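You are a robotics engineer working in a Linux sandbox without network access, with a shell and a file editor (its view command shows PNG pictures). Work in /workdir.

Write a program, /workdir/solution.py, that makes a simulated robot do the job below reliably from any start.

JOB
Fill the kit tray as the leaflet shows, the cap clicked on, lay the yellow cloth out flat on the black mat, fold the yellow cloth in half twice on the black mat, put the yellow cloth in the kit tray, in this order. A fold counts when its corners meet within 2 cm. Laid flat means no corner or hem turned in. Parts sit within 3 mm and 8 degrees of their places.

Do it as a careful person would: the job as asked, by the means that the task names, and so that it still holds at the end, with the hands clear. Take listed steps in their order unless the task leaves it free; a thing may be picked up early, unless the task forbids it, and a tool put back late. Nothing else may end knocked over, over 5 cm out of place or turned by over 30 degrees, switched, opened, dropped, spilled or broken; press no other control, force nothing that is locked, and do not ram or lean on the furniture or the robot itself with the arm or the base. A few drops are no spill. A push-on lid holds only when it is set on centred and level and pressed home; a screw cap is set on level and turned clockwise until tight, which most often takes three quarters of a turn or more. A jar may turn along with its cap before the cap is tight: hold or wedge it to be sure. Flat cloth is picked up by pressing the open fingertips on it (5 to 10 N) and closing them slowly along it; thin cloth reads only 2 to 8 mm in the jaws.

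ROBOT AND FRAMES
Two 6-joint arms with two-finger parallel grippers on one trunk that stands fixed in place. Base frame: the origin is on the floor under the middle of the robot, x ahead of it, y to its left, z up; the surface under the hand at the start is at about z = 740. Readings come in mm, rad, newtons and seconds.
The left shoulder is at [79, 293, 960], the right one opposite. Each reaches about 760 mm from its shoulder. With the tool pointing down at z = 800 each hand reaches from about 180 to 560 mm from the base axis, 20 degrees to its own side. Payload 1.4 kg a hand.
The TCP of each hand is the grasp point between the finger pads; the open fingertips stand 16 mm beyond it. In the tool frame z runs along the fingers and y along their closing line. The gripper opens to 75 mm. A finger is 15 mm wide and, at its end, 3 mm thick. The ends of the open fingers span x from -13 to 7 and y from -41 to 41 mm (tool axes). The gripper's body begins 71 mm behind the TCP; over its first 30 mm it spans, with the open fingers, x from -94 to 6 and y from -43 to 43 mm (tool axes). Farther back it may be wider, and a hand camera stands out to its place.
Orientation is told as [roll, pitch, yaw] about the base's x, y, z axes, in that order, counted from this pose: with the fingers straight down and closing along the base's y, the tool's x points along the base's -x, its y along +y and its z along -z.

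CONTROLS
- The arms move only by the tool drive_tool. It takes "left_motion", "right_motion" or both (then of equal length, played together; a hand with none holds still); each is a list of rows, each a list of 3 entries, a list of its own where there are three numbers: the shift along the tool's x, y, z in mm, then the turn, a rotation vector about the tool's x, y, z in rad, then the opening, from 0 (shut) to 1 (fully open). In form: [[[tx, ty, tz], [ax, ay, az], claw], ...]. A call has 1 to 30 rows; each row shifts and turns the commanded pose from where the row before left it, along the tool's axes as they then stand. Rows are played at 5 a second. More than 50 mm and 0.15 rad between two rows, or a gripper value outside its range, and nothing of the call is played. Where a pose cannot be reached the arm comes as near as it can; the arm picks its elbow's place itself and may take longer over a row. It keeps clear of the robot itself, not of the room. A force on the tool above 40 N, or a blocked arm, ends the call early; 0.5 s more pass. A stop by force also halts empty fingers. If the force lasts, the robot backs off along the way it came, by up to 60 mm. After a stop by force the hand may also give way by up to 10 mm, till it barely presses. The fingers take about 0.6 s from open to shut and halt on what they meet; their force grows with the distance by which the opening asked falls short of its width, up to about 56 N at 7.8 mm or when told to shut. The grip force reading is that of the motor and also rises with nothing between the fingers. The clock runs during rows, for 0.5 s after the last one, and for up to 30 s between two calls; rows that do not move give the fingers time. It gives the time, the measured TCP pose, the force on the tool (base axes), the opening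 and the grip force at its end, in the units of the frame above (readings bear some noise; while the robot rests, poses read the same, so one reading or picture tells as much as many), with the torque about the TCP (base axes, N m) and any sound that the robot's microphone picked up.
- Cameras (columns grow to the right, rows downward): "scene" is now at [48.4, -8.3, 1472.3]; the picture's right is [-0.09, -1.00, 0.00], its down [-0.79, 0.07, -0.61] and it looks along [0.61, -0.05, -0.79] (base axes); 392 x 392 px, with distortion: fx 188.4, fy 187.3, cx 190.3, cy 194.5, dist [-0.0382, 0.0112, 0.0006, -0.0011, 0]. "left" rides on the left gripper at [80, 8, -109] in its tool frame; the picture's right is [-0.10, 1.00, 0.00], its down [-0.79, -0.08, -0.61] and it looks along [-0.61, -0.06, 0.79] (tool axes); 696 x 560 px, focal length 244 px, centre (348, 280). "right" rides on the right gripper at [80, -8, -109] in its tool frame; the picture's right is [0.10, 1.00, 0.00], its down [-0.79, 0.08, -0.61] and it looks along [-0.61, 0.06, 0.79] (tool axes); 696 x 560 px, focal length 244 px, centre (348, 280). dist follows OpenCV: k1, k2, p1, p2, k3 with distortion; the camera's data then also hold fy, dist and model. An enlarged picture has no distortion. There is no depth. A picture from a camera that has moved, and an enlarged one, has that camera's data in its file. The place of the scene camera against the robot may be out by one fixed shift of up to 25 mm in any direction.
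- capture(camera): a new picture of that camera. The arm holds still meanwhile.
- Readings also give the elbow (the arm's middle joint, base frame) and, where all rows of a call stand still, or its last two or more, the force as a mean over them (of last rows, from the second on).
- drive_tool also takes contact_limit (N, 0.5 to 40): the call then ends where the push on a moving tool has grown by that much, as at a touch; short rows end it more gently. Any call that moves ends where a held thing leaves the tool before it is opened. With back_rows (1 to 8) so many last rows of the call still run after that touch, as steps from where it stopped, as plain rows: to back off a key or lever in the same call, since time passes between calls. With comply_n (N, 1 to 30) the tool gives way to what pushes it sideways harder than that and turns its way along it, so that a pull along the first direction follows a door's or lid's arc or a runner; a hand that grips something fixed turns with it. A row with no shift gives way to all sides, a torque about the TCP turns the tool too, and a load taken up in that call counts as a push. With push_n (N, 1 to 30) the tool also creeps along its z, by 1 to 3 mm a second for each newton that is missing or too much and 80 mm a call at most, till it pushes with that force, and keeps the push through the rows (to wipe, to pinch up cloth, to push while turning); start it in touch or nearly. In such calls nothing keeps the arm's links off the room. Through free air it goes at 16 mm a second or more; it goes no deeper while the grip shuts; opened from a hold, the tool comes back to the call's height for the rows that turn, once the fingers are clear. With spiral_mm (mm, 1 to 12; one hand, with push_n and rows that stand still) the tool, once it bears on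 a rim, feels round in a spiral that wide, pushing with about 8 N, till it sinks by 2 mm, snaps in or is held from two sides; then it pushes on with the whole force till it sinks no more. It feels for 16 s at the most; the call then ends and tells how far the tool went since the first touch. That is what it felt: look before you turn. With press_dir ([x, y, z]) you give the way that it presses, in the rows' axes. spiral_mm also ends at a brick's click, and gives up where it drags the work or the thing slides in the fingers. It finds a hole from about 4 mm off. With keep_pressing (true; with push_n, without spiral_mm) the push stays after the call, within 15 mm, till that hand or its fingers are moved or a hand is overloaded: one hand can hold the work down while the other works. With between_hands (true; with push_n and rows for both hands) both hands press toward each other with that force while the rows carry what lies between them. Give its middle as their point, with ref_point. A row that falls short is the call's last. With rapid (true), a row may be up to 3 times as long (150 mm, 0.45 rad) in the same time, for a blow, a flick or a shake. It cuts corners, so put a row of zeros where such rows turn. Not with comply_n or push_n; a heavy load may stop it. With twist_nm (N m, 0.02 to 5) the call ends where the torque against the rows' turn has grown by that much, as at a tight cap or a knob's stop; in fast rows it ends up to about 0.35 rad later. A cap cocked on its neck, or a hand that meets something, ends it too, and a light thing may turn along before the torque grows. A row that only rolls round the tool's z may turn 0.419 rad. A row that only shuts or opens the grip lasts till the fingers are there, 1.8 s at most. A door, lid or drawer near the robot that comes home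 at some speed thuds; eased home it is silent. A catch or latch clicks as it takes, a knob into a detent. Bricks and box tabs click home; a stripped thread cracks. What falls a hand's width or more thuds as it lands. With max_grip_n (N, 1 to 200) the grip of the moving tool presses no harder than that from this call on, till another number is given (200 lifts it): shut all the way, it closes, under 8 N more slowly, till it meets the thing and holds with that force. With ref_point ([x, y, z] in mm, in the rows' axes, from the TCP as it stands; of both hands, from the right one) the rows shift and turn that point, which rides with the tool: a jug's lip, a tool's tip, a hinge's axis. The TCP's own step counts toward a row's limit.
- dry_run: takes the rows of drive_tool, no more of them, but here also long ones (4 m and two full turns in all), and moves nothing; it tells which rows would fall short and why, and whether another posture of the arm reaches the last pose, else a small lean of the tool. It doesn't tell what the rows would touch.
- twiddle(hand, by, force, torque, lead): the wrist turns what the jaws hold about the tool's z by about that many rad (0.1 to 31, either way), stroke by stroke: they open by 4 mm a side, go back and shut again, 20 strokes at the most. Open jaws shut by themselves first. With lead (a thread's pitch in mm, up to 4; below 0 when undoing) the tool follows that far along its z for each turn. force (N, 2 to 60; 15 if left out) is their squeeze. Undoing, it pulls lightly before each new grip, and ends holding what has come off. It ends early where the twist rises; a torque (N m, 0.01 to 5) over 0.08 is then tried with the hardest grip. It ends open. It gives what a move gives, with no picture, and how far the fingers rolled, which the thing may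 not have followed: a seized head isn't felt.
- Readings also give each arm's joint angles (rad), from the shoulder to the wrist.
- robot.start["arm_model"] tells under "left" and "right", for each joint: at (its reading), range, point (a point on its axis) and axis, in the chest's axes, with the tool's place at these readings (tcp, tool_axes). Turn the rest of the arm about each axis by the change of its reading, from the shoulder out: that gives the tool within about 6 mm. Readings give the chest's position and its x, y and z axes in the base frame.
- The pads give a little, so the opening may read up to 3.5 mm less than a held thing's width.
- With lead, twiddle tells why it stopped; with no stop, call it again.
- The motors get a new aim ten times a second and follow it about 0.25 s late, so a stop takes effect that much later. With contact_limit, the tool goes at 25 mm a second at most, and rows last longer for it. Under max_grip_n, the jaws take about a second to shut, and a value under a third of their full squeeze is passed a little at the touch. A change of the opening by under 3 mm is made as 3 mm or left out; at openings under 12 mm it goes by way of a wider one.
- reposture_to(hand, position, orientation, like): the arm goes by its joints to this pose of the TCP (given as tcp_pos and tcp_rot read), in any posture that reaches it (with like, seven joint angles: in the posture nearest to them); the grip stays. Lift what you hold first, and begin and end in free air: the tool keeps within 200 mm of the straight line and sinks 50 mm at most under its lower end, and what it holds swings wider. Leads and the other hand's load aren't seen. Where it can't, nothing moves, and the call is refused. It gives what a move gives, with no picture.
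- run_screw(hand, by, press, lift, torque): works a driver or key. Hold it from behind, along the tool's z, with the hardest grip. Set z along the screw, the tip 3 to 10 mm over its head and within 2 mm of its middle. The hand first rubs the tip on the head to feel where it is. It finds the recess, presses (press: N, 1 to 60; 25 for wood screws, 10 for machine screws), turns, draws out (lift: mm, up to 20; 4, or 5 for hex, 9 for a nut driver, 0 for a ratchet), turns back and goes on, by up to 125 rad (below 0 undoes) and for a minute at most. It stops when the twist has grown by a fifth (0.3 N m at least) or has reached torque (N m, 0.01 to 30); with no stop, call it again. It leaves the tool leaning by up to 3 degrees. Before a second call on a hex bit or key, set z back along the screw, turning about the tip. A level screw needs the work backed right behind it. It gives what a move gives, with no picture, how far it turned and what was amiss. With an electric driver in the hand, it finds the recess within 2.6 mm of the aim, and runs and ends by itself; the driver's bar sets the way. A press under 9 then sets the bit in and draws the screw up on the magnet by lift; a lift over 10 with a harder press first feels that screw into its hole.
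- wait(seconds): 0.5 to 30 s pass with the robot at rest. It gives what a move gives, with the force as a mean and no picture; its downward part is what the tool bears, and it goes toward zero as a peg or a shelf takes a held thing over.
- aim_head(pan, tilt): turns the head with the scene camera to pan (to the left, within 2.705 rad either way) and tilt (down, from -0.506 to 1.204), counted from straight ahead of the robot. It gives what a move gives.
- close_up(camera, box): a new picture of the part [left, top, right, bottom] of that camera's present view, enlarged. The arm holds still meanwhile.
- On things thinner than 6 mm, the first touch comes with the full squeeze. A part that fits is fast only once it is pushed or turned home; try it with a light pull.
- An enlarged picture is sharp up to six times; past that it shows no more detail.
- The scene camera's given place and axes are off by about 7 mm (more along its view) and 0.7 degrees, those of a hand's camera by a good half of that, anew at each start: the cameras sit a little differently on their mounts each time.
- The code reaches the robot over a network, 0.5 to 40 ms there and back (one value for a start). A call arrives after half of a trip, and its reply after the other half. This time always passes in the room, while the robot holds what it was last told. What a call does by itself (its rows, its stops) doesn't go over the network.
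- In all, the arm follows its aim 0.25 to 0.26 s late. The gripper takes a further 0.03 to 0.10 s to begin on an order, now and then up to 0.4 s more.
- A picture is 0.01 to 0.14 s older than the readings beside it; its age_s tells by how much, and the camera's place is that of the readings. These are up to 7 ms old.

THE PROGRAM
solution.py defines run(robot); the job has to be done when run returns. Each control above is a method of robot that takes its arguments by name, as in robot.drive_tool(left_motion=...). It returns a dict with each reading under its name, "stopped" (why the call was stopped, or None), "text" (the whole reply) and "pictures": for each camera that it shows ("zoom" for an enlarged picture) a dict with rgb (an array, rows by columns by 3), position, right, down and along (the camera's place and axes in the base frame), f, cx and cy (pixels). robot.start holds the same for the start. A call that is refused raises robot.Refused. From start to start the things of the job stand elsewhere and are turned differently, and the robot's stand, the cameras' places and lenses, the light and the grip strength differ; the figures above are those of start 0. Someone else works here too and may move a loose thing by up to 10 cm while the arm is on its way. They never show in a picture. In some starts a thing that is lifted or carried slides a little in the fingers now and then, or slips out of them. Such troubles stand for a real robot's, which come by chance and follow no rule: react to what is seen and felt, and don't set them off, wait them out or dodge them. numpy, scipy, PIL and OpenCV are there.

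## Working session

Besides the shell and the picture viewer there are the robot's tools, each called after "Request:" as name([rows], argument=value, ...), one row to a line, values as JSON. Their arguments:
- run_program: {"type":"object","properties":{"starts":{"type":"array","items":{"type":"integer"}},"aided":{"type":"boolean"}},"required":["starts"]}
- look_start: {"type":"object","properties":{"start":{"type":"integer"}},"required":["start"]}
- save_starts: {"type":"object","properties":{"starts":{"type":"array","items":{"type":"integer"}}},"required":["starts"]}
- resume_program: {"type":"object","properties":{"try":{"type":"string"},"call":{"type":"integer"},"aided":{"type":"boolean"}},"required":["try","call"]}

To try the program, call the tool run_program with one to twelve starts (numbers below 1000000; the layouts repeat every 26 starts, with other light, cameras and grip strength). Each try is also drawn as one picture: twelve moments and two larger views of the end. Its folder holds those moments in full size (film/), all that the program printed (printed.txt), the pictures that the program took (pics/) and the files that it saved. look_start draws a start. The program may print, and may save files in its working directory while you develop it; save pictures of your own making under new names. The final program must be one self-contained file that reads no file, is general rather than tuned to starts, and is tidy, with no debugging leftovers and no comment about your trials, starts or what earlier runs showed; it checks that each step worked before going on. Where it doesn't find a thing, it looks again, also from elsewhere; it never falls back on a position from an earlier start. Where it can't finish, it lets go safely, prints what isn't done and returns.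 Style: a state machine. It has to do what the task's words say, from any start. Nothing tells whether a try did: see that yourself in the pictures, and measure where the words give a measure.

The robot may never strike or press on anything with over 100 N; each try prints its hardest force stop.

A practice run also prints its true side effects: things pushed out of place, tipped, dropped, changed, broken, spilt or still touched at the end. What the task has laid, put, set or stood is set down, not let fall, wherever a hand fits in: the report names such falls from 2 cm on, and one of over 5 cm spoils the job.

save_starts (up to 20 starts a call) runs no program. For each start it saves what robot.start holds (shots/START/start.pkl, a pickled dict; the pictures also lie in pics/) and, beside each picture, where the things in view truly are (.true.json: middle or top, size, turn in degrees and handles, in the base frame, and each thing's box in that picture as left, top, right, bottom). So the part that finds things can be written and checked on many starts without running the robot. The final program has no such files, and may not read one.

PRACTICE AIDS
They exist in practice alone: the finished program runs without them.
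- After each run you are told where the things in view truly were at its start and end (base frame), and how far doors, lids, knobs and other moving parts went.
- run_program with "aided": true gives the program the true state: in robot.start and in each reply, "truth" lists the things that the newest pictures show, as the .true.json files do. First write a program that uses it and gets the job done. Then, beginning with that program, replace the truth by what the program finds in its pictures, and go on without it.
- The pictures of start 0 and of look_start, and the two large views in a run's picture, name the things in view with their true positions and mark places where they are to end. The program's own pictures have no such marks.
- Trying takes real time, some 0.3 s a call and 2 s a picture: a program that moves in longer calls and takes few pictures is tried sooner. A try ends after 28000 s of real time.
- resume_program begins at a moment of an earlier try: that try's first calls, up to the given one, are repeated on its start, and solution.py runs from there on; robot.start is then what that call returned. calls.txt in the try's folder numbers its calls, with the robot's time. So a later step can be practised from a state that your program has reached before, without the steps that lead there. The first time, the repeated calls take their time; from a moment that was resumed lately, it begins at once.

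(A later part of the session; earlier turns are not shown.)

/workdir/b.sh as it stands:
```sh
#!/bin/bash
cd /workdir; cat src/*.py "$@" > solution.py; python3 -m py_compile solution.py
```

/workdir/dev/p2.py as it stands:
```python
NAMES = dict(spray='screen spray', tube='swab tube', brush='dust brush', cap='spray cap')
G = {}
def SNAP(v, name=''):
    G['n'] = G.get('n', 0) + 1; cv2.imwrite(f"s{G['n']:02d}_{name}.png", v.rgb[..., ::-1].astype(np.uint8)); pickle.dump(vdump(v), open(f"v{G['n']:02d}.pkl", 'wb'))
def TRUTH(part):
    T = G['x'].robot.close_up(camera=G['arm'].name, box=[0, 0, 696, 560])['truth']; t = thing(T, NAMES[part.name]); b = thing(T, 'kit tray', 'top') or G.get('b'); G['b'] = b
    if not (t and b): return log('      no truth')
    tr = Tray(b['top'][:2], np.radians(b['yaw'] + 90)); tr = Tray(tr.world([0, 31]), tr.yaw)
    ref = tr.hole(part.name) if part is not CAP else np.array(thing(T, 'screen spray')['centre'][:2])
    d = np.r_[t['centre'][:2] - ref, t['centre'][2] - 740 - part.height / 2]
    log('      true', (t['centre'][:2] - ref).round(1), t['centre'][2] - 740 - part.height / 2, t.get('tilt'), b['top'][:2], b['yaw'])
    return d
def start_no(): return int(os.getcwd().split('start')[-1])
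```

View /workdir/view/b.png

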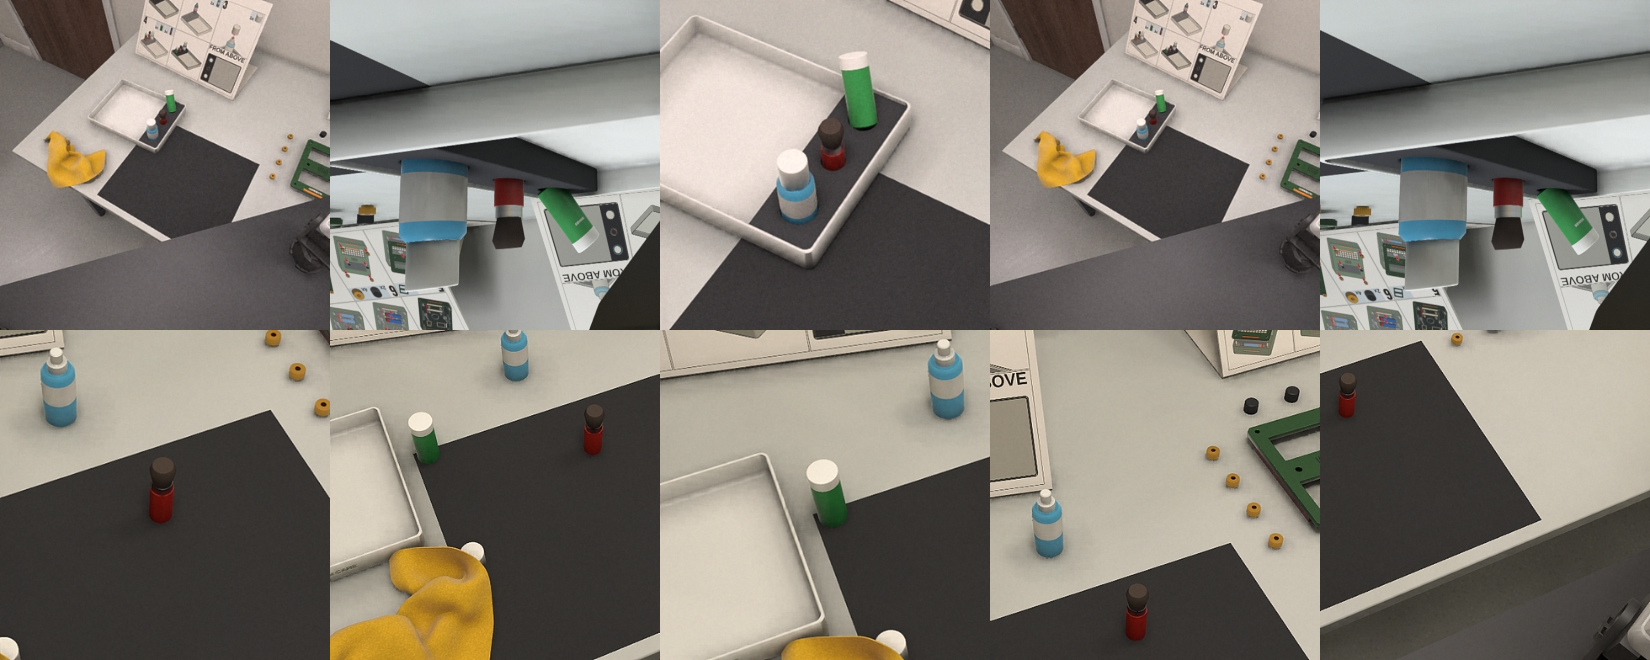

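```bash
cd /workdir; wc -l src/*; cat bf.sh; cat dev/params.txt; ls dev off
```

```text
    27 src/00_head.py
   279 src/10_geometry.py
   298 src/20_arm.py
   403 src/30_rig.py
   247 src/40_tray.py
   130 src/55_cloth_sight.py
   118 src/58_bench.py
   353 src/59_parts.py
   307 src/60_cloth_moves.py
   299 src/61_spreading.py
   361 src/62_folding.py
   266 src/80_job.py
  3088 total
#!/bin/bash
cd /workdir; ./b.sh dev/dbg.py dev/p2.py dev/f0.py
max=16, tmax=1500
dev:
c0.py
c1.py
c2.py
c3.py
c4.py
c5.py
c6.py
c7.py
cal.py
core0.py
dbg.py
e1.py
e2.py
e3.py
f0.py
g1.py
j0.py
k0.py
k1.py
k2.py
p0.py
p1.py
p2.py
p3.py
p4.py
p5.py
params.txt
queue.txt
s1.py
u1.py
u2.py
u3.py
y.py

off:
base.py
cal1.py
cal2.py
cal3.py
cal4.py
cap1.py
choose.py
cj.py
corners.py
corners2.py
det.py
det2.py
det3.py
det4.py
det5.py
f23.py
far1.py
feas.py
feas2.py
feas3.py
foam1.py
fold_map.py
k1.py
k2.py
lane1.py
ov.py
pairs.py
pic.py
plan1.py
plotl.py
probe.py
probe2.py
reach1.py
reach2.py
reach3.py
rect.py
sp1.py
t25.py
tilt_map.py
```

```bash
cd /workdir; cat src/62_folding.py
```

```text
# ---------------------------------------------------------------- folding the cloth and putting it away

JAW_GAP = 28.0
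PIN_GAP = 46.0
STRIP_HALF = np.array([63.0, 125.0])
PAD_HALF = np.array([63.0, 63.0])
STRIP_BITE = np.array([22.0, 28.0])         # the lower fingertip's aim: in from the hem, back from its loose corners
PAD_BITE = np.array([31.0, 24.0])
RIDGE = 22.0                                # how far a pinched crease lies inside the jaws


def jaw_axes(way, tilt, sense):
    """Axes of a hand whose fingers lean towards the heading way, one finger above the other."""
    return hand_axes(way + sense * np.pi / 2, tilt, way)


def jaw_tcp(xy, height, axes, gap=JAW_GAP):
    """The TCP that puts the tip of the lower finger at this place."""
    return tcp_for(at(xy, height), axes) + axes[..., 1] * np.sign(axes[..., 2:, 1]) * (gap / 2 + 3)


def jaw_tip(arm):
    position, axes = arm.pose
    return position - jaw_tcp([0, 0], -TABLE_Z, axes, arm.gap)


class Hem:
    """An open edge of folded cloth, between two of its corners: the end of the fold and the loose corners.

    A finger that is under the fold can run along the hem and so get under all layers at the corners."""

    def __init__(self, corners, folded, loose):
        self.folded, self.loose, self.opposite = corners[folded], corners[loose], corners[(2 * loose - folded) % 4]
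        self.inward = unit(corners[(2 * folded - loose) % 4] - self.folded + self.opposite - self.loose)
        self.sense = np.sign(cross2(self.inward, self.loose - self.folded))
        self.along = left_of(self.inward) * self.sense
        self.door = self.folded + self.inward * 22

    def pad(self):
        """The place of the pad that comes of turning this hem of a strip over, and the ends of the pad's hem at that fold."""
        return Frame(self.opposite - (self.along + self.inward) * PAD_HALF[0], heading(self.along)), (0, 3)[::int(self.sense)]

    def spot(self, bite):
        return self.loose + self.inward * bite[0] - self.along * bite[1]

    def way(self, angle):
        """The heading that is turned by this angle from along the hem towards the cloth."""
        return heading(self.along) - self.sense * angle


class Slip:
    """How one hand gets to grip a hem near its loose corners while the other pins the cloth down."""

    def __init__(self, arm, hem, spot, entry, grip, cost):
        self.arm, self.hem, self.spot, self.entry, self.grip, self.cost = arm, hem, spot, entry, grip, cost
        self.pin = self.poses = self.exit = None

    def axes(self, shares):
        """The hand's axes when its angle and its tilt have gone these shares of the way from the entry to the grip."""
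        angle, tilt = self.entry + (self.grip - self.entry) * shares
        return jaw_axes(self.hem.way(angle), tilt, self.hem.sense)

    def doorstep(self, depth):
        return self.hem.door + towards(self.hem.way(self.entry[0])) * depth

    def turned(self, turn, tilt, twist):
        """The hand's axes when the gripped corners have been turned over, like a page, by this angle."""
        way = self.hem.way(self.grip[0])
        bend = (np.pi / 2 - tilt) * np.cos(turn)
        return (rot_z(twist) @ rot(np.r_[left_of(self.hem.inward), 0] * turn) @ rot(np.r_[left_of(towards(way)), 0] * bend)
                @ jaw_axes(way, np.pi / 2, self.hem.sense))


class FoldHands(SpreadHands):
    """Grips the loose corners of folded cloth between the flats of the fingers, which leaves no crease."""

    SHORT, ALONG, ARC = 6.0, 6.0, 92.0

    def cheapest(self, arm, axes, cost, stations, **options):
        """The index of the cheapest axes that allow the lower fingertip at each (xy, height, gap), or None."""
        good = np.all([self.rig.allows(arm, jaw_tcp(xy, height, axes, gap), axes, 0.13, 8, skim=14, **options)
                       for xy, height, gap in stations], 0) & (cost < np.inf)
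        return np.flatnonzero(good)[cost[good].argmin()] if good.any() else None

    def slip_plans(self, arm, hem, bite, depths):
        """Ways for a hand to grip a hem near its loose corners, starting with its fingertip at these depths in the door."""
        angle, tilt = grid(np.arange(0.5, 1.01, 0.1), [0.9, 1.0, 1.1])
        cost = 3 * (angle - 0.7) ** 2 + 2 * (1.1 - tilt)
        spot = hem.spot(bite)
        i = self.cheapest(arm, jaw_axes(hem.way(angle), tilt, hem.sense), cost,
                          [(hem.door + towards(hem.way(angle)) * depth, height, JAW_GAP) for depth in depths for height in (0, 45)])
        if i is None:
            return
        entry, entry_cost = np.array([angle[i], tilt[i]]), cost[i]
        angle, tilt = grid(np.arange(0.6, 1.11, 0.1), [0.7, 0.8, 0.9])
        cost = entry_cost + 2 * (angle - 0.8) ** 2 + (0.9 - tilt)
        while (i := self.cheapest(arm, jaw_axes(hem.way(angle), tilt, hem.sense), cost,
                                  [(spot, 0, JAW_GAP), (spot, 5, 3), (spot, 50, 3)])) is not None:
            plan = Slip(arm, hem, spot, entry, np.array([angle[i], tilt[i]]), cost[i])
            if self.cheapest(arm, plan.axes([1, 0])[None], np.zeros(1), [(spot, 0, JAW_GAP)]) is not None:
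                yield plan
            cost = np.where(angle < angle[i], cost, np.inf)

    def plan_page(self, plan):
        """Add the poses that turn the gripped end over, like a page, on to the other end; True if there are any."""
        hem, start = plan.hem, plan.spot
        end = hem.opposite + hem.along * (self.ALONG - STRIP_BITE[1]) - hem.inward * (STRIP_BITE[0] + self.SHORT)
        tilt, twist = grid(np.arange(0.4, 0.91, 0.1), np.arange(-3, 4) * 0.1)
        cost = 0.6 * np.abs(0.8 - tilt) + 8 * twist ** 2
        way = hem.way(-plan.grip[0]) + twist
        out = end + hem.inward * 22 - towards(way) * 8
        i = self.cheapest(plan.arm, jaw_axes(way, tilt, -hem.sense), cost,
                          [(end + hem.inward * 10, 10, 3), (end, 45, 3), (out, 10, 25), (out, 40, 25)])
        if i is None:
            return False
        plan.poses, plan.exit, plan.cost = [], np.r_[out[i] - end, 3], plan.cost + cost[i]
        for turn in np.linspace(0, np.pi, 11)[1:]:
            share = (1 - np.cos(turn)) / 2
            axes = plan.turned(turn, plan.grip[1] if turn < np.pi / 2 else tilt[i], twist[i] * share)
            tip = at(start + (end - start) * share, 14 + self.ARC * np.sin(turn))
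            plan.poses.append((tip - axes @ [-3.0, 0.0, TIP], axes))
        return self.rig.allows(plan.arm, *map(np.array, zip(*plan.poses)), 0.1, 8, skim=14).all()

    def plan_delivery(self, plan, pad, bed):
        """Add the poses that lay the gripped pad in the bed, its far corner first; True if there are any."""
        quarter, skew, twist, tilt = grid(np.arange(4), np.arange(-3, 4) * 0.1, np.arange(-2, 3) * 0.15, np.arange(0.3, 0.91, 0.15))
        cost = 3 * skew ** 2 + 3 * twist ** 2 + 0.5 * np.abs(tilt - 0.65)
        turn = bed.yaw + quarter * np.pi / 2 + skew - pad.yaw
        ahead = towards(heading(pad.xy - plan.spot) + turn)
        end = bed.xy - ahead * (norm(pad.xy - plan.spot) - 2)
        way = plan.hem.way(plan.grip[0]) + turn + twist
        axes = jaw_axes(way, tilt, plan.hem.sense)
        path = [(end + ahead * forward, height, 3) for forward, height in ((75, 185), (75, 135), (35, 55), (0, 16))]
        i = self.cheapest(plan.arm, axes, cost, path + [(end, 16, 20), (end - towards(way) * 20, 45, 20)], ignore=("bed",))
        if i is None:
            return False
        plan.poses = [(jaw_tcp(xy[i], height, axes[i], 3), axes[i]) for xy, height, _ in path]
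        plan.exit, plan.cost = np.r_[-towards(way[i]) * 26, 20], plan.cost + cost[i]
        return True

    def plan_pin(self, plan):
        """Find where and how the other hand can press the cloth down with both fingertips, near the fold; True if it can."""
        rig, hem, arm, other = self.rig, plan.hem, plan.arm, self.rig.other(plan.arm)
        stations = [(plan.doorstep(-20), 50, 0), (plan.doorstep(14), 0, 0), (plan.spot, 0, 1)]
        stations += [(hem.door + (plan.spot - hem.door) * share, 0, [1, 0]) for share in (0.4, 0.7, 1)]
        passing = [arm.balls(jaw_tcp(xy, height, plan.axes(shares)), plan.axes(shares), JAW_GAP) for xy, height, shares in stations]
        passing = np.vstack([centres for centres, _ in passing]), np.hstack([radii for _, radii in passing])
        swing, tilt, depth, opening = grid(np.arange(-6, 7) * 0.3, np.arange(0, 0.91, 0.15), [70, 80, 90, 100], [PIN_GAP, 0])
        yaw = heading(hem.door - other.base) + swing
        axes = hand_axes(yaw, tilt)
        reach = axes[:, :2, 1] * (np.sign(axes[:, :2, 1] @ hem.along) * opening / 2)[:, None]
        spots = hem.folded + hem.inward * depth[:, None] + hem.along * 16 + reach
        cost = (depth - 70) / 60 + 0.5 * (opening == 0) + 0.1 * tilt + 0.02 * swing ** 2
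        good = np.abs(depth + 2 * reach @ hem.inward - 88) < 25
        for height in (0, 62):
            good[good] = rig.allows(other, tcp_for(at(spots[good], height), axes[good]), axes[good], skim=8)
        if good.any():
            cost[good] += crowding(ball_gap(other.balls(tcp_for(at(spots[good]), axes[good]), axes[good], PIN_GAP), passing) + APART - 12)
        i = np.where(good, cost, np.inf).argmin()
        plan.pin, plan.cost = (spots[i], axes[i], opening[i]), plan.cost + cost[i] / 2
        return good[i] and cost[i] < np.inf

    def best_pinned(self, plans):
        return next((plan for plan in sorted(plans, key=lambda plan: plan.cost)[:4] if self.plan_pin(plan)), None)

    def plan_quartering(self, arm, strip, side):
        """A hand's cheapest second fold for a strip whose loose edges lie to this side of its frame's x, or None."""
        hem = Hem(strip.world(box_corners(STRIP_HALF)), *((1, 0) if arm is self.rig.left else (2, 3))[::side])
        return self.best_pinned(filter(self.plan_page, self.slip_plans(arm, hem, STRIP_BITE, (14,))))

    def plan_packing(self, pad, corners, ends, bed):
        """The cheapest way to grip the pad by the hem with these ends and lay it in the bed, or None."""
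        plans = [next(self.slip_plans(arm, Hem(corners, *ends), PAD_BITE, (-20, 14)), None) for arm in self.rig.arms]
        return self.best_pinned([plan for plan in plans if plan and self.plan_delivery(plan, pad, bed)])

    def best_place(self, frame, half, turns, worth, pace):
        """Of the places on the mat for a cloth of this half size, the best as (cost, place, plan), or None.

        worth(place, limit) gives (cost, plan) or None; a shift by pace from frame counts as a cost of 1."""
        mat, places, best = self.rig.mat, [], (3.0, None)
        for x, y, turn in zip(*grid(np.arange(-80, 81, 20), np.arange(-105, 106, 21), turns)):
            place = Frame(mat.world([x, y]), frame.yaw + turn)
            if (np.abs(mat.local(place.world(box_corners(half)))) < MAT_HALF - 16).all():
                places.append(((norm(place.xy - frame.xy) + 100 * abs(turn)) / pace, place))
        for effort, place in sorted(places, key=lambda place: place[0]):
            if effort > best[0] - 0.1:
                break
            found = worth(place, best[0] - effort)
            if found is not None and effort + found[0] < best[0]:
                best = (effort + found[0], place, found[1])
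        return best[1] and best

    def plan_shove(self, pad, ends, bed):
        """The place and the shove that bring the pad to where it can be gripped well, or None."""
        def worth(place, limit):
            plan = self.plan_packing(place, place.world(box_corners(PAD_HALF)), ends, bed)
            if plan is None or 2 * plan.cost > limit:
                return None
            turn = wrap(place.yaw - pad.yaw)
            track = np.linspace(pad.xy, place.xy, int(max(abs(turn) / 0.09, norm(place.xy - pad.xy) / 12)) + 2)
            shoves = [(shove[0], {arm: track}, shove[1]) for arm in self.rig.arms if (shove := self.shove_plan({arm: track}, turn))]
            return (2 * plan.cost, min(shoves, key=lambda shove: shove[0])[1:]) if shoves else None

        return self.best_place(pad, PAD_HALF, np.arange(-12, 13) * 0.25, worth, 400.0)

    def plan_halving(self, corners, bed):
        """How two hands pinch the flat cloth on its middle line and lay it down doubled, or None.

        Gives the spots, the postures, the turn, the paths and the plan for the second fold."""
        left, right = self.rig.arms
        middles, options = (corners + np.roll(corners, -1, 0)) / 2, []
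        for i, side, folder in itertools.product(range(4), (1, -1), self.rig.arms):
            line = unit(middles[i] - middles[i - 2])
            spots = {left: middles[i] - line * 18, right: middles[i - 2] + line * 18}
            frame, span = Frame(corners.mean(0), heading(line) - np.pi / 2), norm(spots[left] - spots[right]) / 2 - 1
            pinch = self.plan(spots, dict.fromkeys(spots, left_of(line)), senses={folder: -folder.side})
            if pinch is None:
                continue

            def worth(place, limit):
                fold = self.plan_quartering(folder, place, side)
                if fold is None or fold.cost > limit:
                    return None
                paths = {arm: [at(place.world([side * (back + RIDGE - STRIP_HALF[0]), arm.side * span]), height)
                               for back, height in ((165, 135), (150, 100), (50, 34), (0, 20))] for arm in spots}
                turn = place.yaw - frame.yaw
                return fold.cost + self.carry_cost(paths, turn, trail=fold.hem.along), (spots, pinch[1], turn, paths, fold)

            self.adopt(pinch[1])
            found = self.best_place(frame, STRIP_HALF, np.arange(-6, 7) * 0.2, worth, 600.0)
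            if found is not None:
                options.append((pinch[0] + found[0], found[2]))
        best = (np.inf, None)
        for cost, plan in sorted(options, key=lambda option: option[0]):
            packing = cost + 0.3 < best[0] and self.plan_shove(*plan[-1].hem.pad(), bed)
            if packing and cost + packing[0] / 2 < best[0]:
                best = (cost + packing[0] / 2, plan)
        return best[1]

    def halve(self, spots, ways, turn, paths, fold):
        """Make the first fold, and leave one finger under its end; False if the cloth was not caught."""
        rig, arm = self.rig, fold.arm
        self.approach(spots, ways, 56)
        if not self.pinch(spots, 56):
            self.spread({hand: self.axes[hand][:2, 1] for hand in spots}, 20)
            return False
        log('   gaps', rig.left.gap, rig.right.gap)
        self.carry({hand: [self.tip(hand) + UP * 130, path[0]] for hand, path in paths.items()}, turn)
        self.carry({hand: path[1:] for hand, path in paths.items()}, trail=fold.hem.along)
        rig.settle(*spots)
        log('   lean', [(hand.name, (hand.goal[1][:2, 2] @ fold.hem.along).round(2), (hand.goal[1][:2, 2] @ fold.hem.inward).round(2)) for hand in spots]); REL('laid', fold)
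        if not self.holds(*spots):
            return False
        tip, axes = jaw_tip(arm), arm.goal[1]
        gaps = np.linspace(3, JAW_GAP, 6)
        rig.play({arm: rig.joint_path(arm, [(jaw_tcp(tip, tip[2] - TABLE_Z, axes, gap), axes) for gap in gaps])}, {arm: gaps / FULL_GAP})
        self.holding.discard(arm)
        self.follow({arm: [(jaw_tcp(fold.doorstep(26), 6, fold.axes(0)), fold.axes(0))]}, step=12); REL('swivel', fold)
        self.withdraw(rig.other(arm))
        return True

    def skim(self, arm, stations, rows):
        """Take the lower fingertip through (xy, height, axes), a few at a time, holding it to its line.

        A fingertip that touches the mat digs in, so it is raised a little whenever it does."""
        lead, first, raised = np.zeros(3), 0, 0.0
        while first < len(stations):
            part = stations[first:first + rows]
            path = self.rig.joint_path(arm, [(jaw_tcp(xy, height + raised, axes) + lead, axes) for xy, height, axes in part])
            if self.rig.play({arm: path}, contact_limit=16):
                lead = lead + np.clip(0.6 * (at(part[-1][0], part[-1][1] + raised) - jaw_tip(arm)), -1.5, 1.5)
                first, raised = first + rows, raised + 0.7 * (arm.force[2] > 8)
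            else:
                raised += 1.0
                self.rig.shift(arm, UP * 2)
            if raised > 4:
                raise Trouble("a finger stuck on the mat")

    def pin(self, plan):
        other, (spot, axes, opening) = self.rig.other(plan.arm), plan.pin
        log('   pin', ((spot - plan.hem.folded) @ np.c_[plan.hem.inward, plan.hem.along]).round(), (axes[:2, 1] @ np.c_[plan.hem.inward, plan.hem.along]).round(1), opening)
        self.approach({other: spot}, {other: (0, axes)}, opening)
        self.hover({other: spot}, 25)
        self.rig.settle(other, within=3)
        self.hover({other: spot}, 4, step=7)
        self.slide({other: (spot, spot)}, 8, rows=2)

    def feel_floor(self, arm, xy, axes):
        """Touch the mat with the lower fingertip; gives the height at which that seems to be."""
        touch = self.rig.joint_path(arm, [(jaw_tcp(xy, 0, axes), axes)])[0]
        self.rig.play({arm: [(arm.aim + touch) / 2, touch] + [touch + arm.give(touch, -UP * 5)] * 2})
        return jaw_tip(arm)[2] - TABLE_Z

    def enter(self, plan):
        """Slip the lower finger under the fold from outside; gives the floor's height."""
        rig, arm, axes = self.rig, plan.arm, plan.axes(0)
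        outside, inside = plan.doorstep(-20), plan.doorstep(14)
        above, near = rig.joint_path(arm, [(jaw_tcp(outside, height, axes), axes) for height in (50, 12)])
        rig.swing({arm: above}, claws={arm: JAW_GAP / FULL_GAP})
        rig.play({arm: [(above + near) / 2, near]})
        rig.settle(arm)
        floor = self.feel_floor(arm, outside, axes)
        heights = floor + 2.2 + np.array([2.5, 2, 1, 0.5, 0, 0, 0, 0, 0, 0.5, 1, 1])
        self.skim(arm, [(xy, height, axes) for xy, height in zip(np.linspace(outside, inside, 12), heights)], 2)
        return floor

    def slip(self, plan, floor, thickness):
        """Run the lower finger along the hem and grip; True if the jaws hold all layers, which are at least this thick."""
        rig, arm, hem, other = self.rig, plan.arm, plan.hem, self.rig.other(plan.arm)
        inside = jaw_tip(arm)[:2]
        drift = hem.inward * ((plan.spot - inside) @ hem.inward)
        self.skim(arm, [(inside + (plan.spot - inside - drift) * share + drift * min(3 * share, 1), floor + 3.5,
                         plan.axes([min(3 * share, 1), 0])) for share in np.linspace(0, 1, 13)[1:]], 4)
        shares = np.minimum(np.arange(8) / 5, 1)
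        turns, gaps = [plan.axes([1, share]) for share in shares], JAW_GAP + (3 - JAW_GAP) * shares
        shutting = rig.joint_path(arm, [(jaw_tcp(plan.spot, floor + 4, axes, gap), axes) for axes, gap in zip(turns, gaps)])
        rig.play({arm: shutting}, {arm: (gaps - 3) / FULL_GAP})
        self.adopt({arm: (0, turns[-1])})
        self.holding.add(arm)
        log('   slip gap', arm.gap, arm.name, 'cost', round(plan.cost, 2), plan.entry.round(1), plan.grip.round(1), 'floor', round(floor, 1)); REL('slip', plan)
        if not (held := arm.gap >= thickness):
            self.slip_out(arm, np.r_[-towards(hem.way(plan.grip[0])) * 26, 5])
        self.hover({other: plan.pin[0]}, 6)
        for _ in range(2):
            rig.edge_away(other)
        rig.park(other)
        return held

    def slip_out(self, arm, way):
        """Open the jaws and draw the lower finger this way out from under the cloth."""
        position, axes = arm.goal
        position = position + axes[:, 1] * np.sign(axes[2, 1]) * 8
        self.follow({arm: [(position, axes)]}, claws={arm: 20 / FULL_GAP}, step=4)
        self.holding.discard(arm)
        self.follow({arm: [(position + way, axes)]}, step=8)
        self.rig.play({arm: np.linspace(arm.aim, self.rig.raised(arm, arm.aim, 45), 6)[1:]})

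    def quarter(self, plan):
        """With a finger under the strip's end, make the second fold; False if the jaws did not get both layers."""
        self.pin(plan); REL('pinned', plan); MARK('pinned', plan=plan)
        if not self.slip(plan, self.feel_floor(plan.arm, plan.doorstep(26), plan.axes(0)), 1.9):
            return False
        MARK('slip', plan=plan); self.follow({plan.arm: plan.poses})
        self.rig.settle(plan.arm); REL('down', plan)
        self.slip_out(plan.arm, plan.exit); REL('out', plan)
        return True

    def deliver(self, plan):
        """Grip the pad and lay it in the bed; False if the jaws did not get all layers."""
        rig, arm = self.rig, plan.arm
        MARK('pad', plan=plan); self.pin(plan)
        if not self.slip(plan, self.enter(plan), 3.9):
            return False
        rig.shift(arm, UP * 45)
        rig.swing({arm: rig.joint_path(arm, plan.poses[:1])[0]}); CLOTH('   over')
        self.follow({arm: plan.poses[1:]}, step=12)
        rig.settle(arm); CLOTH('   down')
        self.slip_out(arm, plan.exit)
        return True
```

```bash
cd /workdir; cat src/80_job.py; cat src/58_bench.py
```

```text
# ---------------------------------------------------------------- the job, as a state machine

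class Job:
    """Each state is a method that does one step, checks it, and names the next state."""

    PATIENCE = 30           # how many steps may go wrong before the job is given up

    def __init__(self, robot):
        self.rig = Rig(robot)
        self.bench = self.parts = self.cloth = self.home = None
        self.sheet = self.fold = self.facing = None
        self.troubles, self.widest, self.towed = 0, 0.0, False
        self.begin("flatten")

    def run(self, state="calibrate"):
        while state != "done":
            log('STATE', state, self.rig.reply["clock"], round(time.process_time()))
            try:
                state = getattr(self, state)()
            except (Trouble, self.rig.robot.Refused) as trouble:
                log('TROUBLE', trouble)
                self.troubles += 1
                self.rig.variety += 0.3
                with contextlib.suppress(Trouble, self.rig.robot.Refused):
                    self.let_go()
                if self.troubles > self.PATIENCE or self.bench is None:
                    return print(f"Stopped in the step '{state}': {trouble}.")
                state = "survey"

    def let_go(self):
        """Set down what the hands hold, and take them out of the way."""
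        rig = self.rig
        if self.cloth is not None:
            self.cloth.let_go()
        for arm in rig.arms:
            arm.relax()
            if len(arm.load) and not (arm.gap > 12 and self.parts.put_aside(arm)):
                self.parts.release(arm)
        rig.park(*rig.arms)

    def calibrate(self):
        rig = self.rig
        rig.park(*rig.arms)
        rig.locate_mat()
        for arm in rig.arms:
            rig.locate_fingers(arm)
            rig.calibrate(arm)
            rig.park(arm)
        self.bench = Bench(rig)
        self.parts, self.cloth = PartHands(rig, self.bench), FoldHands(rig)
        return "survey"

    def survey(self):
        """Look where the tray and the loose parts are now."""
        bench = self.bench
        self.rig.park(*self.rig.arms)
        if not bench.look_at_tray() or not bench.look_at_cloth():
            raise Trouble("the tray or the cloth is not in view")
        missing = bench.look_for([part for part in PARTS if not bench.seated(part)])
        if missing:
            raise Trouble(f"the {missing[0].name} is not in view")
        loose = [part for part in PARTS if not bench.seated(part)]
        if not loose:
            if self.home and norm(bench.tray.xy - self.home.xy) < 20:
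                self.home = None
            return "place_tray" if norm(bench.tray.xy - self.tray_place().xy) >= 20 else self.stage
        return "fetch_tray" if max(self.parts.seat_cost(part, bench.tray) for part in loose) > 0.65 else "fill"

    def slide_tray(self, drag):
        """Move one part out of the tray's way or, if there is none, slide the tray; True in that case."""
        bench, parts = self.bench, self.parts
        if drag.cost == np.inf:
            raise Trouble("no hand can slide the tray")
        for part in PARTS:
            if not bench.seated(part) and drag.sweeps(part, bench.poses[part][0][:2]):
                spots = parts.free_spots(part)
                spots = spots[~drag.sweeps(part, spots) & (np.abs(drag.target.local(spots)) > Tray.HALF + 60).any(-1)]
                self.move_part(*parts.plan_relay(part, spots, drag.target.seat(part))[1:], parts.set_down)
                return False
        if not drag.run():
            raise Trouble("the tray did not follow the hand")
        bench.move_tray(drag.target)
        return True

    def move_part(self, source, target, finish):
        if source is None:
            raise Trouble("no hand can take a part where it has to go")
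        log(source.part.name, finish.__name__, source.arm.name, 'tilt', round(np.arccos(-source.axes[2, 2]), 2), target.pose[0].round()); G['arm'] = source.arm
        if not self.parts.pick(source):
            raise Trouble(f"the {source.part.name} was not picked up")
        if not finish(target):
            raise Trouble(f"the {source.part.name} did not get to its place")
        self.rig.variety = 0.0

    def fetch_tray(self):
        """Slide the tray along the bench until the hands reach its holes with ease."""
        rig, tray = self.rig, self.bench.tray
        self.home = self.home or tray
        options = []
        obstacles, rig.obstacles = rig.obstacles, {}
        for offset in np.stack(grid([0, -25], np.arange(-240, 241, 40)), -1):
            target = Tray(tray.xy + offset @ rig.mat.axes, tray.yaw)
            if rig.mat.local(target.hull())[:, 1].max() < 460:
                cost = max(self.parts.seat_cost(part, target) for part in PARTS)
                options.append((cost + norm(offset) / 1000 + 0.1 * (offset[0] != 0), target))
        rig.obstacles = obstacles
        target = min(options, key=lambda option: option[0])[1]
        log('fetch', rig.mat.local(target.xy) - rig.mat.local(tray.xy))
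        if norm(target.xy - tray.xy) < 1:
            return "fill"
        self.slide_tray(Drag(rig, tray, target))
        return "survey"

    def fill(self):
        """Put the next part in its place, or nearer to it."""
        bench, parts = self.bench, self.parts
        part, *others = [part for part in PARTS if not bench.seated(part)]
        cost, *holds = parts.plan(part, bench.poses[part], bench.seat(part), 40)
        if cost > 0.85:
            relay_cost, *relay = parts.plan_relay(part, parts.free_spots(part), bench.seat(part))
            log('relay', cost, relay_cost)
            if min(cost, relay_cost) == np.inf and others:
                # Another part stands in the hand's way: the nearest goes first.
                place = bench.poses[part][0]
                other = min(others, key=lambda other: norm(bench.poses[other][0] - place))
                spots = parts.free_spots(other)
                relay_cost, *relay = parts.plan_relay(other, spots[norm(spots - place[:2]) > 280], bench.tray.seat(other))
            if relay_cost < cost - 0.1:
                self.move_part(*relay, parts.set_down)
                return "survey"
        self.move_part(*holds, parts.insert)
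        return "survey"

    def tray_place(self):
        """Where the filled tray is to stand: where it was found, but off the mat until the cloth is in it."""
        mat, home = self.rig.mat, self.home or self.bench.tray
        overlap = MAT_HALF[1] + 25 - mat.local(home.hull())[:, 1].min()
        return home if self.stage == "inspect" or overlap < 35 else Tray(home.xy + mat.axes[1] * overlap, home.yaw)

    def place_tray(self):
        self.home = self.home or self.bench.tray
        self.slide_tray(Drag(self.rig, self.bench.tray, self.tray_place()))
        return "survey"

    def look_at_cloth(self, height, yaw):
        self.rig.park(*self.rig.arms)
        if not self.bench.look_at_cloth(height, closely=True):
            raise Trouble("the cloth is not in view")
        self.sheet = Sheet(self.bench.cloth, yaw)
        SHOW(self.sheet, name=self.stage)
        return self.sheet

    def begin(self, stage):
        """Go on to a stage of the cloth's handling, which is taken up again after a trouble."""
        self.stage, self.strokes = stage, 0
        return stage

    def on_mat(self, sheet):
        return (np.abs(self.rig.mat.local(sheet.corners)) < MAT_HALF - 3).all()

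    def flatten(self):
        """Choose by the cloth's outline what it needs next to lie flat on the mat."""
        hands, sheet = self.cloth, self.look_at_cloth(3, self.rig.mat.yaw)
        hands.lanes = hands.lanes or hands.find_lanes()
        gained = sheet.area > self.widest + 2500 or sheet.open
        self.widest, self.rig.variety = max(sheet.area, self.widest - 1500), 0.0 if gained else min(self.rig.variety + 0.15, 1.0)
        if (np.abs(self.bench.tray.bed.local(sheet.outline.mean(0))) < 95).all():
            return "take_out"
        if sheet.flat and self.on_mat(sheet):
            return "halve"
        return "smooth" if sheet.open and self.strokes < 4 else "lay_out"

    def smooth(self):
        """Roll out a tucked corner, or press the corners down and square the cloth up."""
        hands, sheet = self.cloth, self.sheet
        self.strokes += 1
        plan = sheet.nicks.max() > 14 and hands.plan_roll(sheet, sheet.nicks.argmax())
        log('   roll', bool(plan))
        if not plan and (sheet.nicks.max() < 9 or self.strokes == 1):
            plan = hands.plan_smoothing(sheet, hands.lanes[0][0])
        log('   stroke', plan and (round(plan[0], 2), [(self.rig.mat.local(t[0]).round(), (t[-1] - t[0]).round()) for t in plan[1].values()]))
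        if not plan:
            return "lay_out"
        hands.hints, hands.tried = [], []
        hands.shove(*plan[1:])
        return "flatten"

    def lay_out(self):
        """Lift the cloth by two of its corners, or by one, and lay it out again."""
        hands, sheet = self.cloth, self.sheet
        self.strokes = 0
        corners = hands.corners_of(sheet, self.bench.views)
        grabs = hands.grabs_of(sheet, corners, self.bench.views[0])
        plan = hands.best_grab(grabs)
        worth, best = plan[0].worth if plan else 0.0, grabs[0].worth if grabs else 0.0
        SHOW2(corners, grabs, plan)
        towing = worth < 0.6 * best and best > 0.2 and not self.towed and not sheet.open and hands.plan_tow(grabs[0])
        self.towed = bool(towing)
        if towing:
            held = hands.tow(*towing)
        elif worth > 0.1:
            held = hands.lay_by_pair(*plan)
        else:
            beliefs = self.rig.varied([corner.belief for corner in corners])
            trailing = next(filter(None, (hands.plan_trail(corners[i]) for i in np.argsort(-beliefs))), None)
            held = hands.trail(*trailing) if trailing else hands.fetch(sheet.outline.mean(0))
        if not held:
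            raise Trouble("the cloth was not held by its corners")
        return "flatten"

    def take_out(self):
        """Bring cloth that lies badly in the tray back on to the mat."""
        bed = self.bench.tray.bed
        del self.rig.obstacles["bed"]
        if not self.cloth.fetch(bed.world(np.clip(bed.local(self.sheet.outline.mean(0)), -50, 50))):
            raise Trouble("the cloth did not come out of the tray")
        return "survey"

    def halve(self):
        """Make the first fold."""
        plan = self.cloth.plan_halving(self.sheet.corners, self.bench.tray.bed)
        if plan is None:
            return "smooth" if self.strokes < 4 else "lay_out"
        self.fold = plan[-1]
        log('   halve', self.rig.mat.local(self.fold.hem.loose).round(), self.fold.hem.along.round(2), self.fold.arm.name, 'turn', round(plan[2], 2))
        if not self.cloth.halve(*plan):
            raise Trouble("the cloth was not held on its middle line")
        return "quarter"

    def quarter(self):
        """Make the second fold."""
        hem = self.fold.hem
        if not self.cloth.quarter(self.fold):
            raise Trouble("the second fold did not take both layers")
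        self.facing = heading(hem.along)
        return self.begin("pack")

    def pack(self):
        """Check the folds, and put the cloth in the tray or shove it to where it can be gripped for that."""
        hands, bed, sheet = self.cloth, self.bench.tray.bed, self.look_at_cloth(5, self.facing)
        if not sheet.quartered or not self.on_mat(sheet) or self.strokes > 7:
            return self.begin("flatten")
        self.strokes, self.facing = self.strokes + 1, sheet.frame.yaw
        ends = self.fold.hem.pad()[1]
        plan = hands.plan_packing(sheet.frame, sheet.corners, ends, bed)
        if plan is None or plan.cost > 0.5 + 0.3 * self.strokes:
            found = hands.plan_shove(sheet.frame, ends, bed)
            log('   shove', plan and round(plan.cost, 2), found and (round(found[0], 2), self.rig.mat.local(found[1].xy), round(wrap(found[1].yaw - sheet.frame.yaw), 2), [a.name for a in found[2][0]]))
            if found is not None:
                self.facing = found[1].yaw
                hands.shove(*found[2])
                return "pack"
        if plan is None:
            raise Trouble("no hand can grip the folded cloth")
        if hands.deliver(plan):
            self.begin("inspect")
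        return "survey"

    def inspect(self):
        """Check that the cloth lies folded in the tray."""
        bed = self.bench.tray.bed
        sheet = self.look_at_cloth(9, bed.yaw)
        log('   bed', bed.local(sheet.corners).round().tolist())
        return "done"


# ---------------------------------------------------------------- what stands where

class Bench:
    """Keeps track of the tray, the parts and the cloth, and tells the rig what to keep clear of."""

    TILES = [(60, -110), (60, 110), (240, -110), (240, 110), (-90, -110), (-90, 110), (240, 340), (-20, 340), (60, -300)]

    def __init__(self, rig):
        self.rig, self.tray, self.cloth = rig, None, None
        self.poses, self.views = {}, []
        self.publish()

    def publish(self):
        mat = self.rig.mat
        boxes = {"back of the bench": (Frame(mat.world([650, 100]), mat.yaw), np.array([300, 600]), 300),
                 "side of the bench": (Frame(mat.world([100, -565]), mat.yaw), np.array([270, 300]), 45)}
        boxes.update({part.name: part.obstacle(*pose) for part, pose in self.poses.items()})
        if self.tray is not None:
            boxes.update(self.tray.obstacles())
        self.rig.obstacles = boxes

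    def put(self, part, pose):
        self.poses.pop(part, None)
        if pose is not None:
            self.poses[part] = pose
        self.publish()

    def on_bench(self, xy):
        return (np.abs(self.rig.mat.local(xy) - [130, 60]) < [305, 460]).all(-1)

    def seat(self, part):
        """Where the part belongs."""
        if part is CAP:
            foot, axis = self.poses[SPRAY]
            return foot + axis * CAP_SEAT, axis
        return self.tray.seat(part)

    def seated(self, part):
        known = part in self.poses and (part is not CAP or self.seated(SPRAY))
        return known and norm(self.poses[part][0] - self.seat(part)[0]) < 3

    def wide_view(self):
        return self.rig.scene_view(at(self.rig.mat.world([130, 110] + box_corners([290, 400]))))

    def look_at_tray(self):
        """True if the scene camera shows the tray; what sits in it goes along with it."""
        before = self.tray
        inside = [part for part in self.poses if self.seated(part)] if before else []
        for rough in (before, None):
            rough = rough or find_tray(self.wide_view(), self.rig.mat)
            if rough is not None:
                view = self.rig.scene_view(rough.foam_corners())
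                for part in inside:
                    view.hide(part.hull(at(rough.world(before.local(self.poses[part][0])), self.poses[part][0][2] - TABLE_Z), UP))
                tray, _, share = rough.fitted(view)
                if share > 0.5:
                    self.move_tray(tray)
                    return True
        return False

    def move_tray(self, tray):
        inside = [part for part in PARTS if self.tray and self.seated(part)]
        self.tray = tray
        for part in inside:
            self.poses[part] = self.seat(part)
        self.publish()

    def spot(self, part, view, near=None, within=130.0):
        """The pose of a loose part in a picture, or None."""
        if part is CAP:
            for other, pose in self.poses.items():
                if other is not CAP:
                    view.hide(other.hull(*pose))

        def allowed(xy):
            outside = (np.abs(self.tray.local(xy)) > Tray.HALF + 5).any(-1)
            return self.on_bench(xy) & outside & (near is None or norm(xy - near[:2]) < within)

        return part.find(view, allowed)

    def tile(self, xy, half=130):
        return self.rig.scene_view(np.vstack([at(xy[:2] + box_corners([half, half]), height) for height in (0, 60)]))

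    def look_for(self, parts):
        """Find these loose parts with the scene camera; gives those that it does not show."""
        tiles, views = [self.rig.mat.world(tile) for tile in self.TILES], {}
        for part in sorted(parts, key=lambda part: part is CAP):
            last = self.poses.get(part)
            order = range(len(tiles)) if last is None else np.argsort(norm(tiles - last[0][:2]))
            self.put(part, None)
            for i in order:
                if i not in views:
                    views[i] = self.tile(tiles[i])
                rough = self.spot(part, views[i])
                pose = rough and self.spot(part, self.tile(rough[0], 70), rough[0], 40)
                if pose:
                    self.put(part, pose)
                    break
        return [part for part in parts if part not in self.poses]

    def look_at_cloth(self, height=3.0, closely=False):
        """True if the cameras show the cloth; closely, a hand's camera fills in what the scene camera does not show."""
        rig = self.rig
        rough = cloth_outline([self.wide_view()], height, rig.mat.world([0, 130]), 420, 3)[0]
        if rough is None or not closely:
            self.cloth = rough
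            return rough is not None
        views = self.views = [rig.scene_view(np.vstack([at(rough + offset, height) for offset in box_corners([14, 14])]))]; G['view'] = views[0]
        while True:
            self.cloth, cut = cloth_outline(views, height, (rough.min(0) + rough.max(0)) / 2, np.ptp(rough, axis=0).max() / 2 + 70, 0.7)
            if self.cloth is None or len(cut) == 0 or len(views) > 2:
                return self.cloth is not None
            view = rig.peek(at(cut[np.argsort(cut[:, 0])[len(cut) // 2]] + box_corners([55, 55]))); log('   peek', len(cut), cut.mean(0), view is not None)
            if view is None:
                return True
            views.append(view); G['peek'] = view
```

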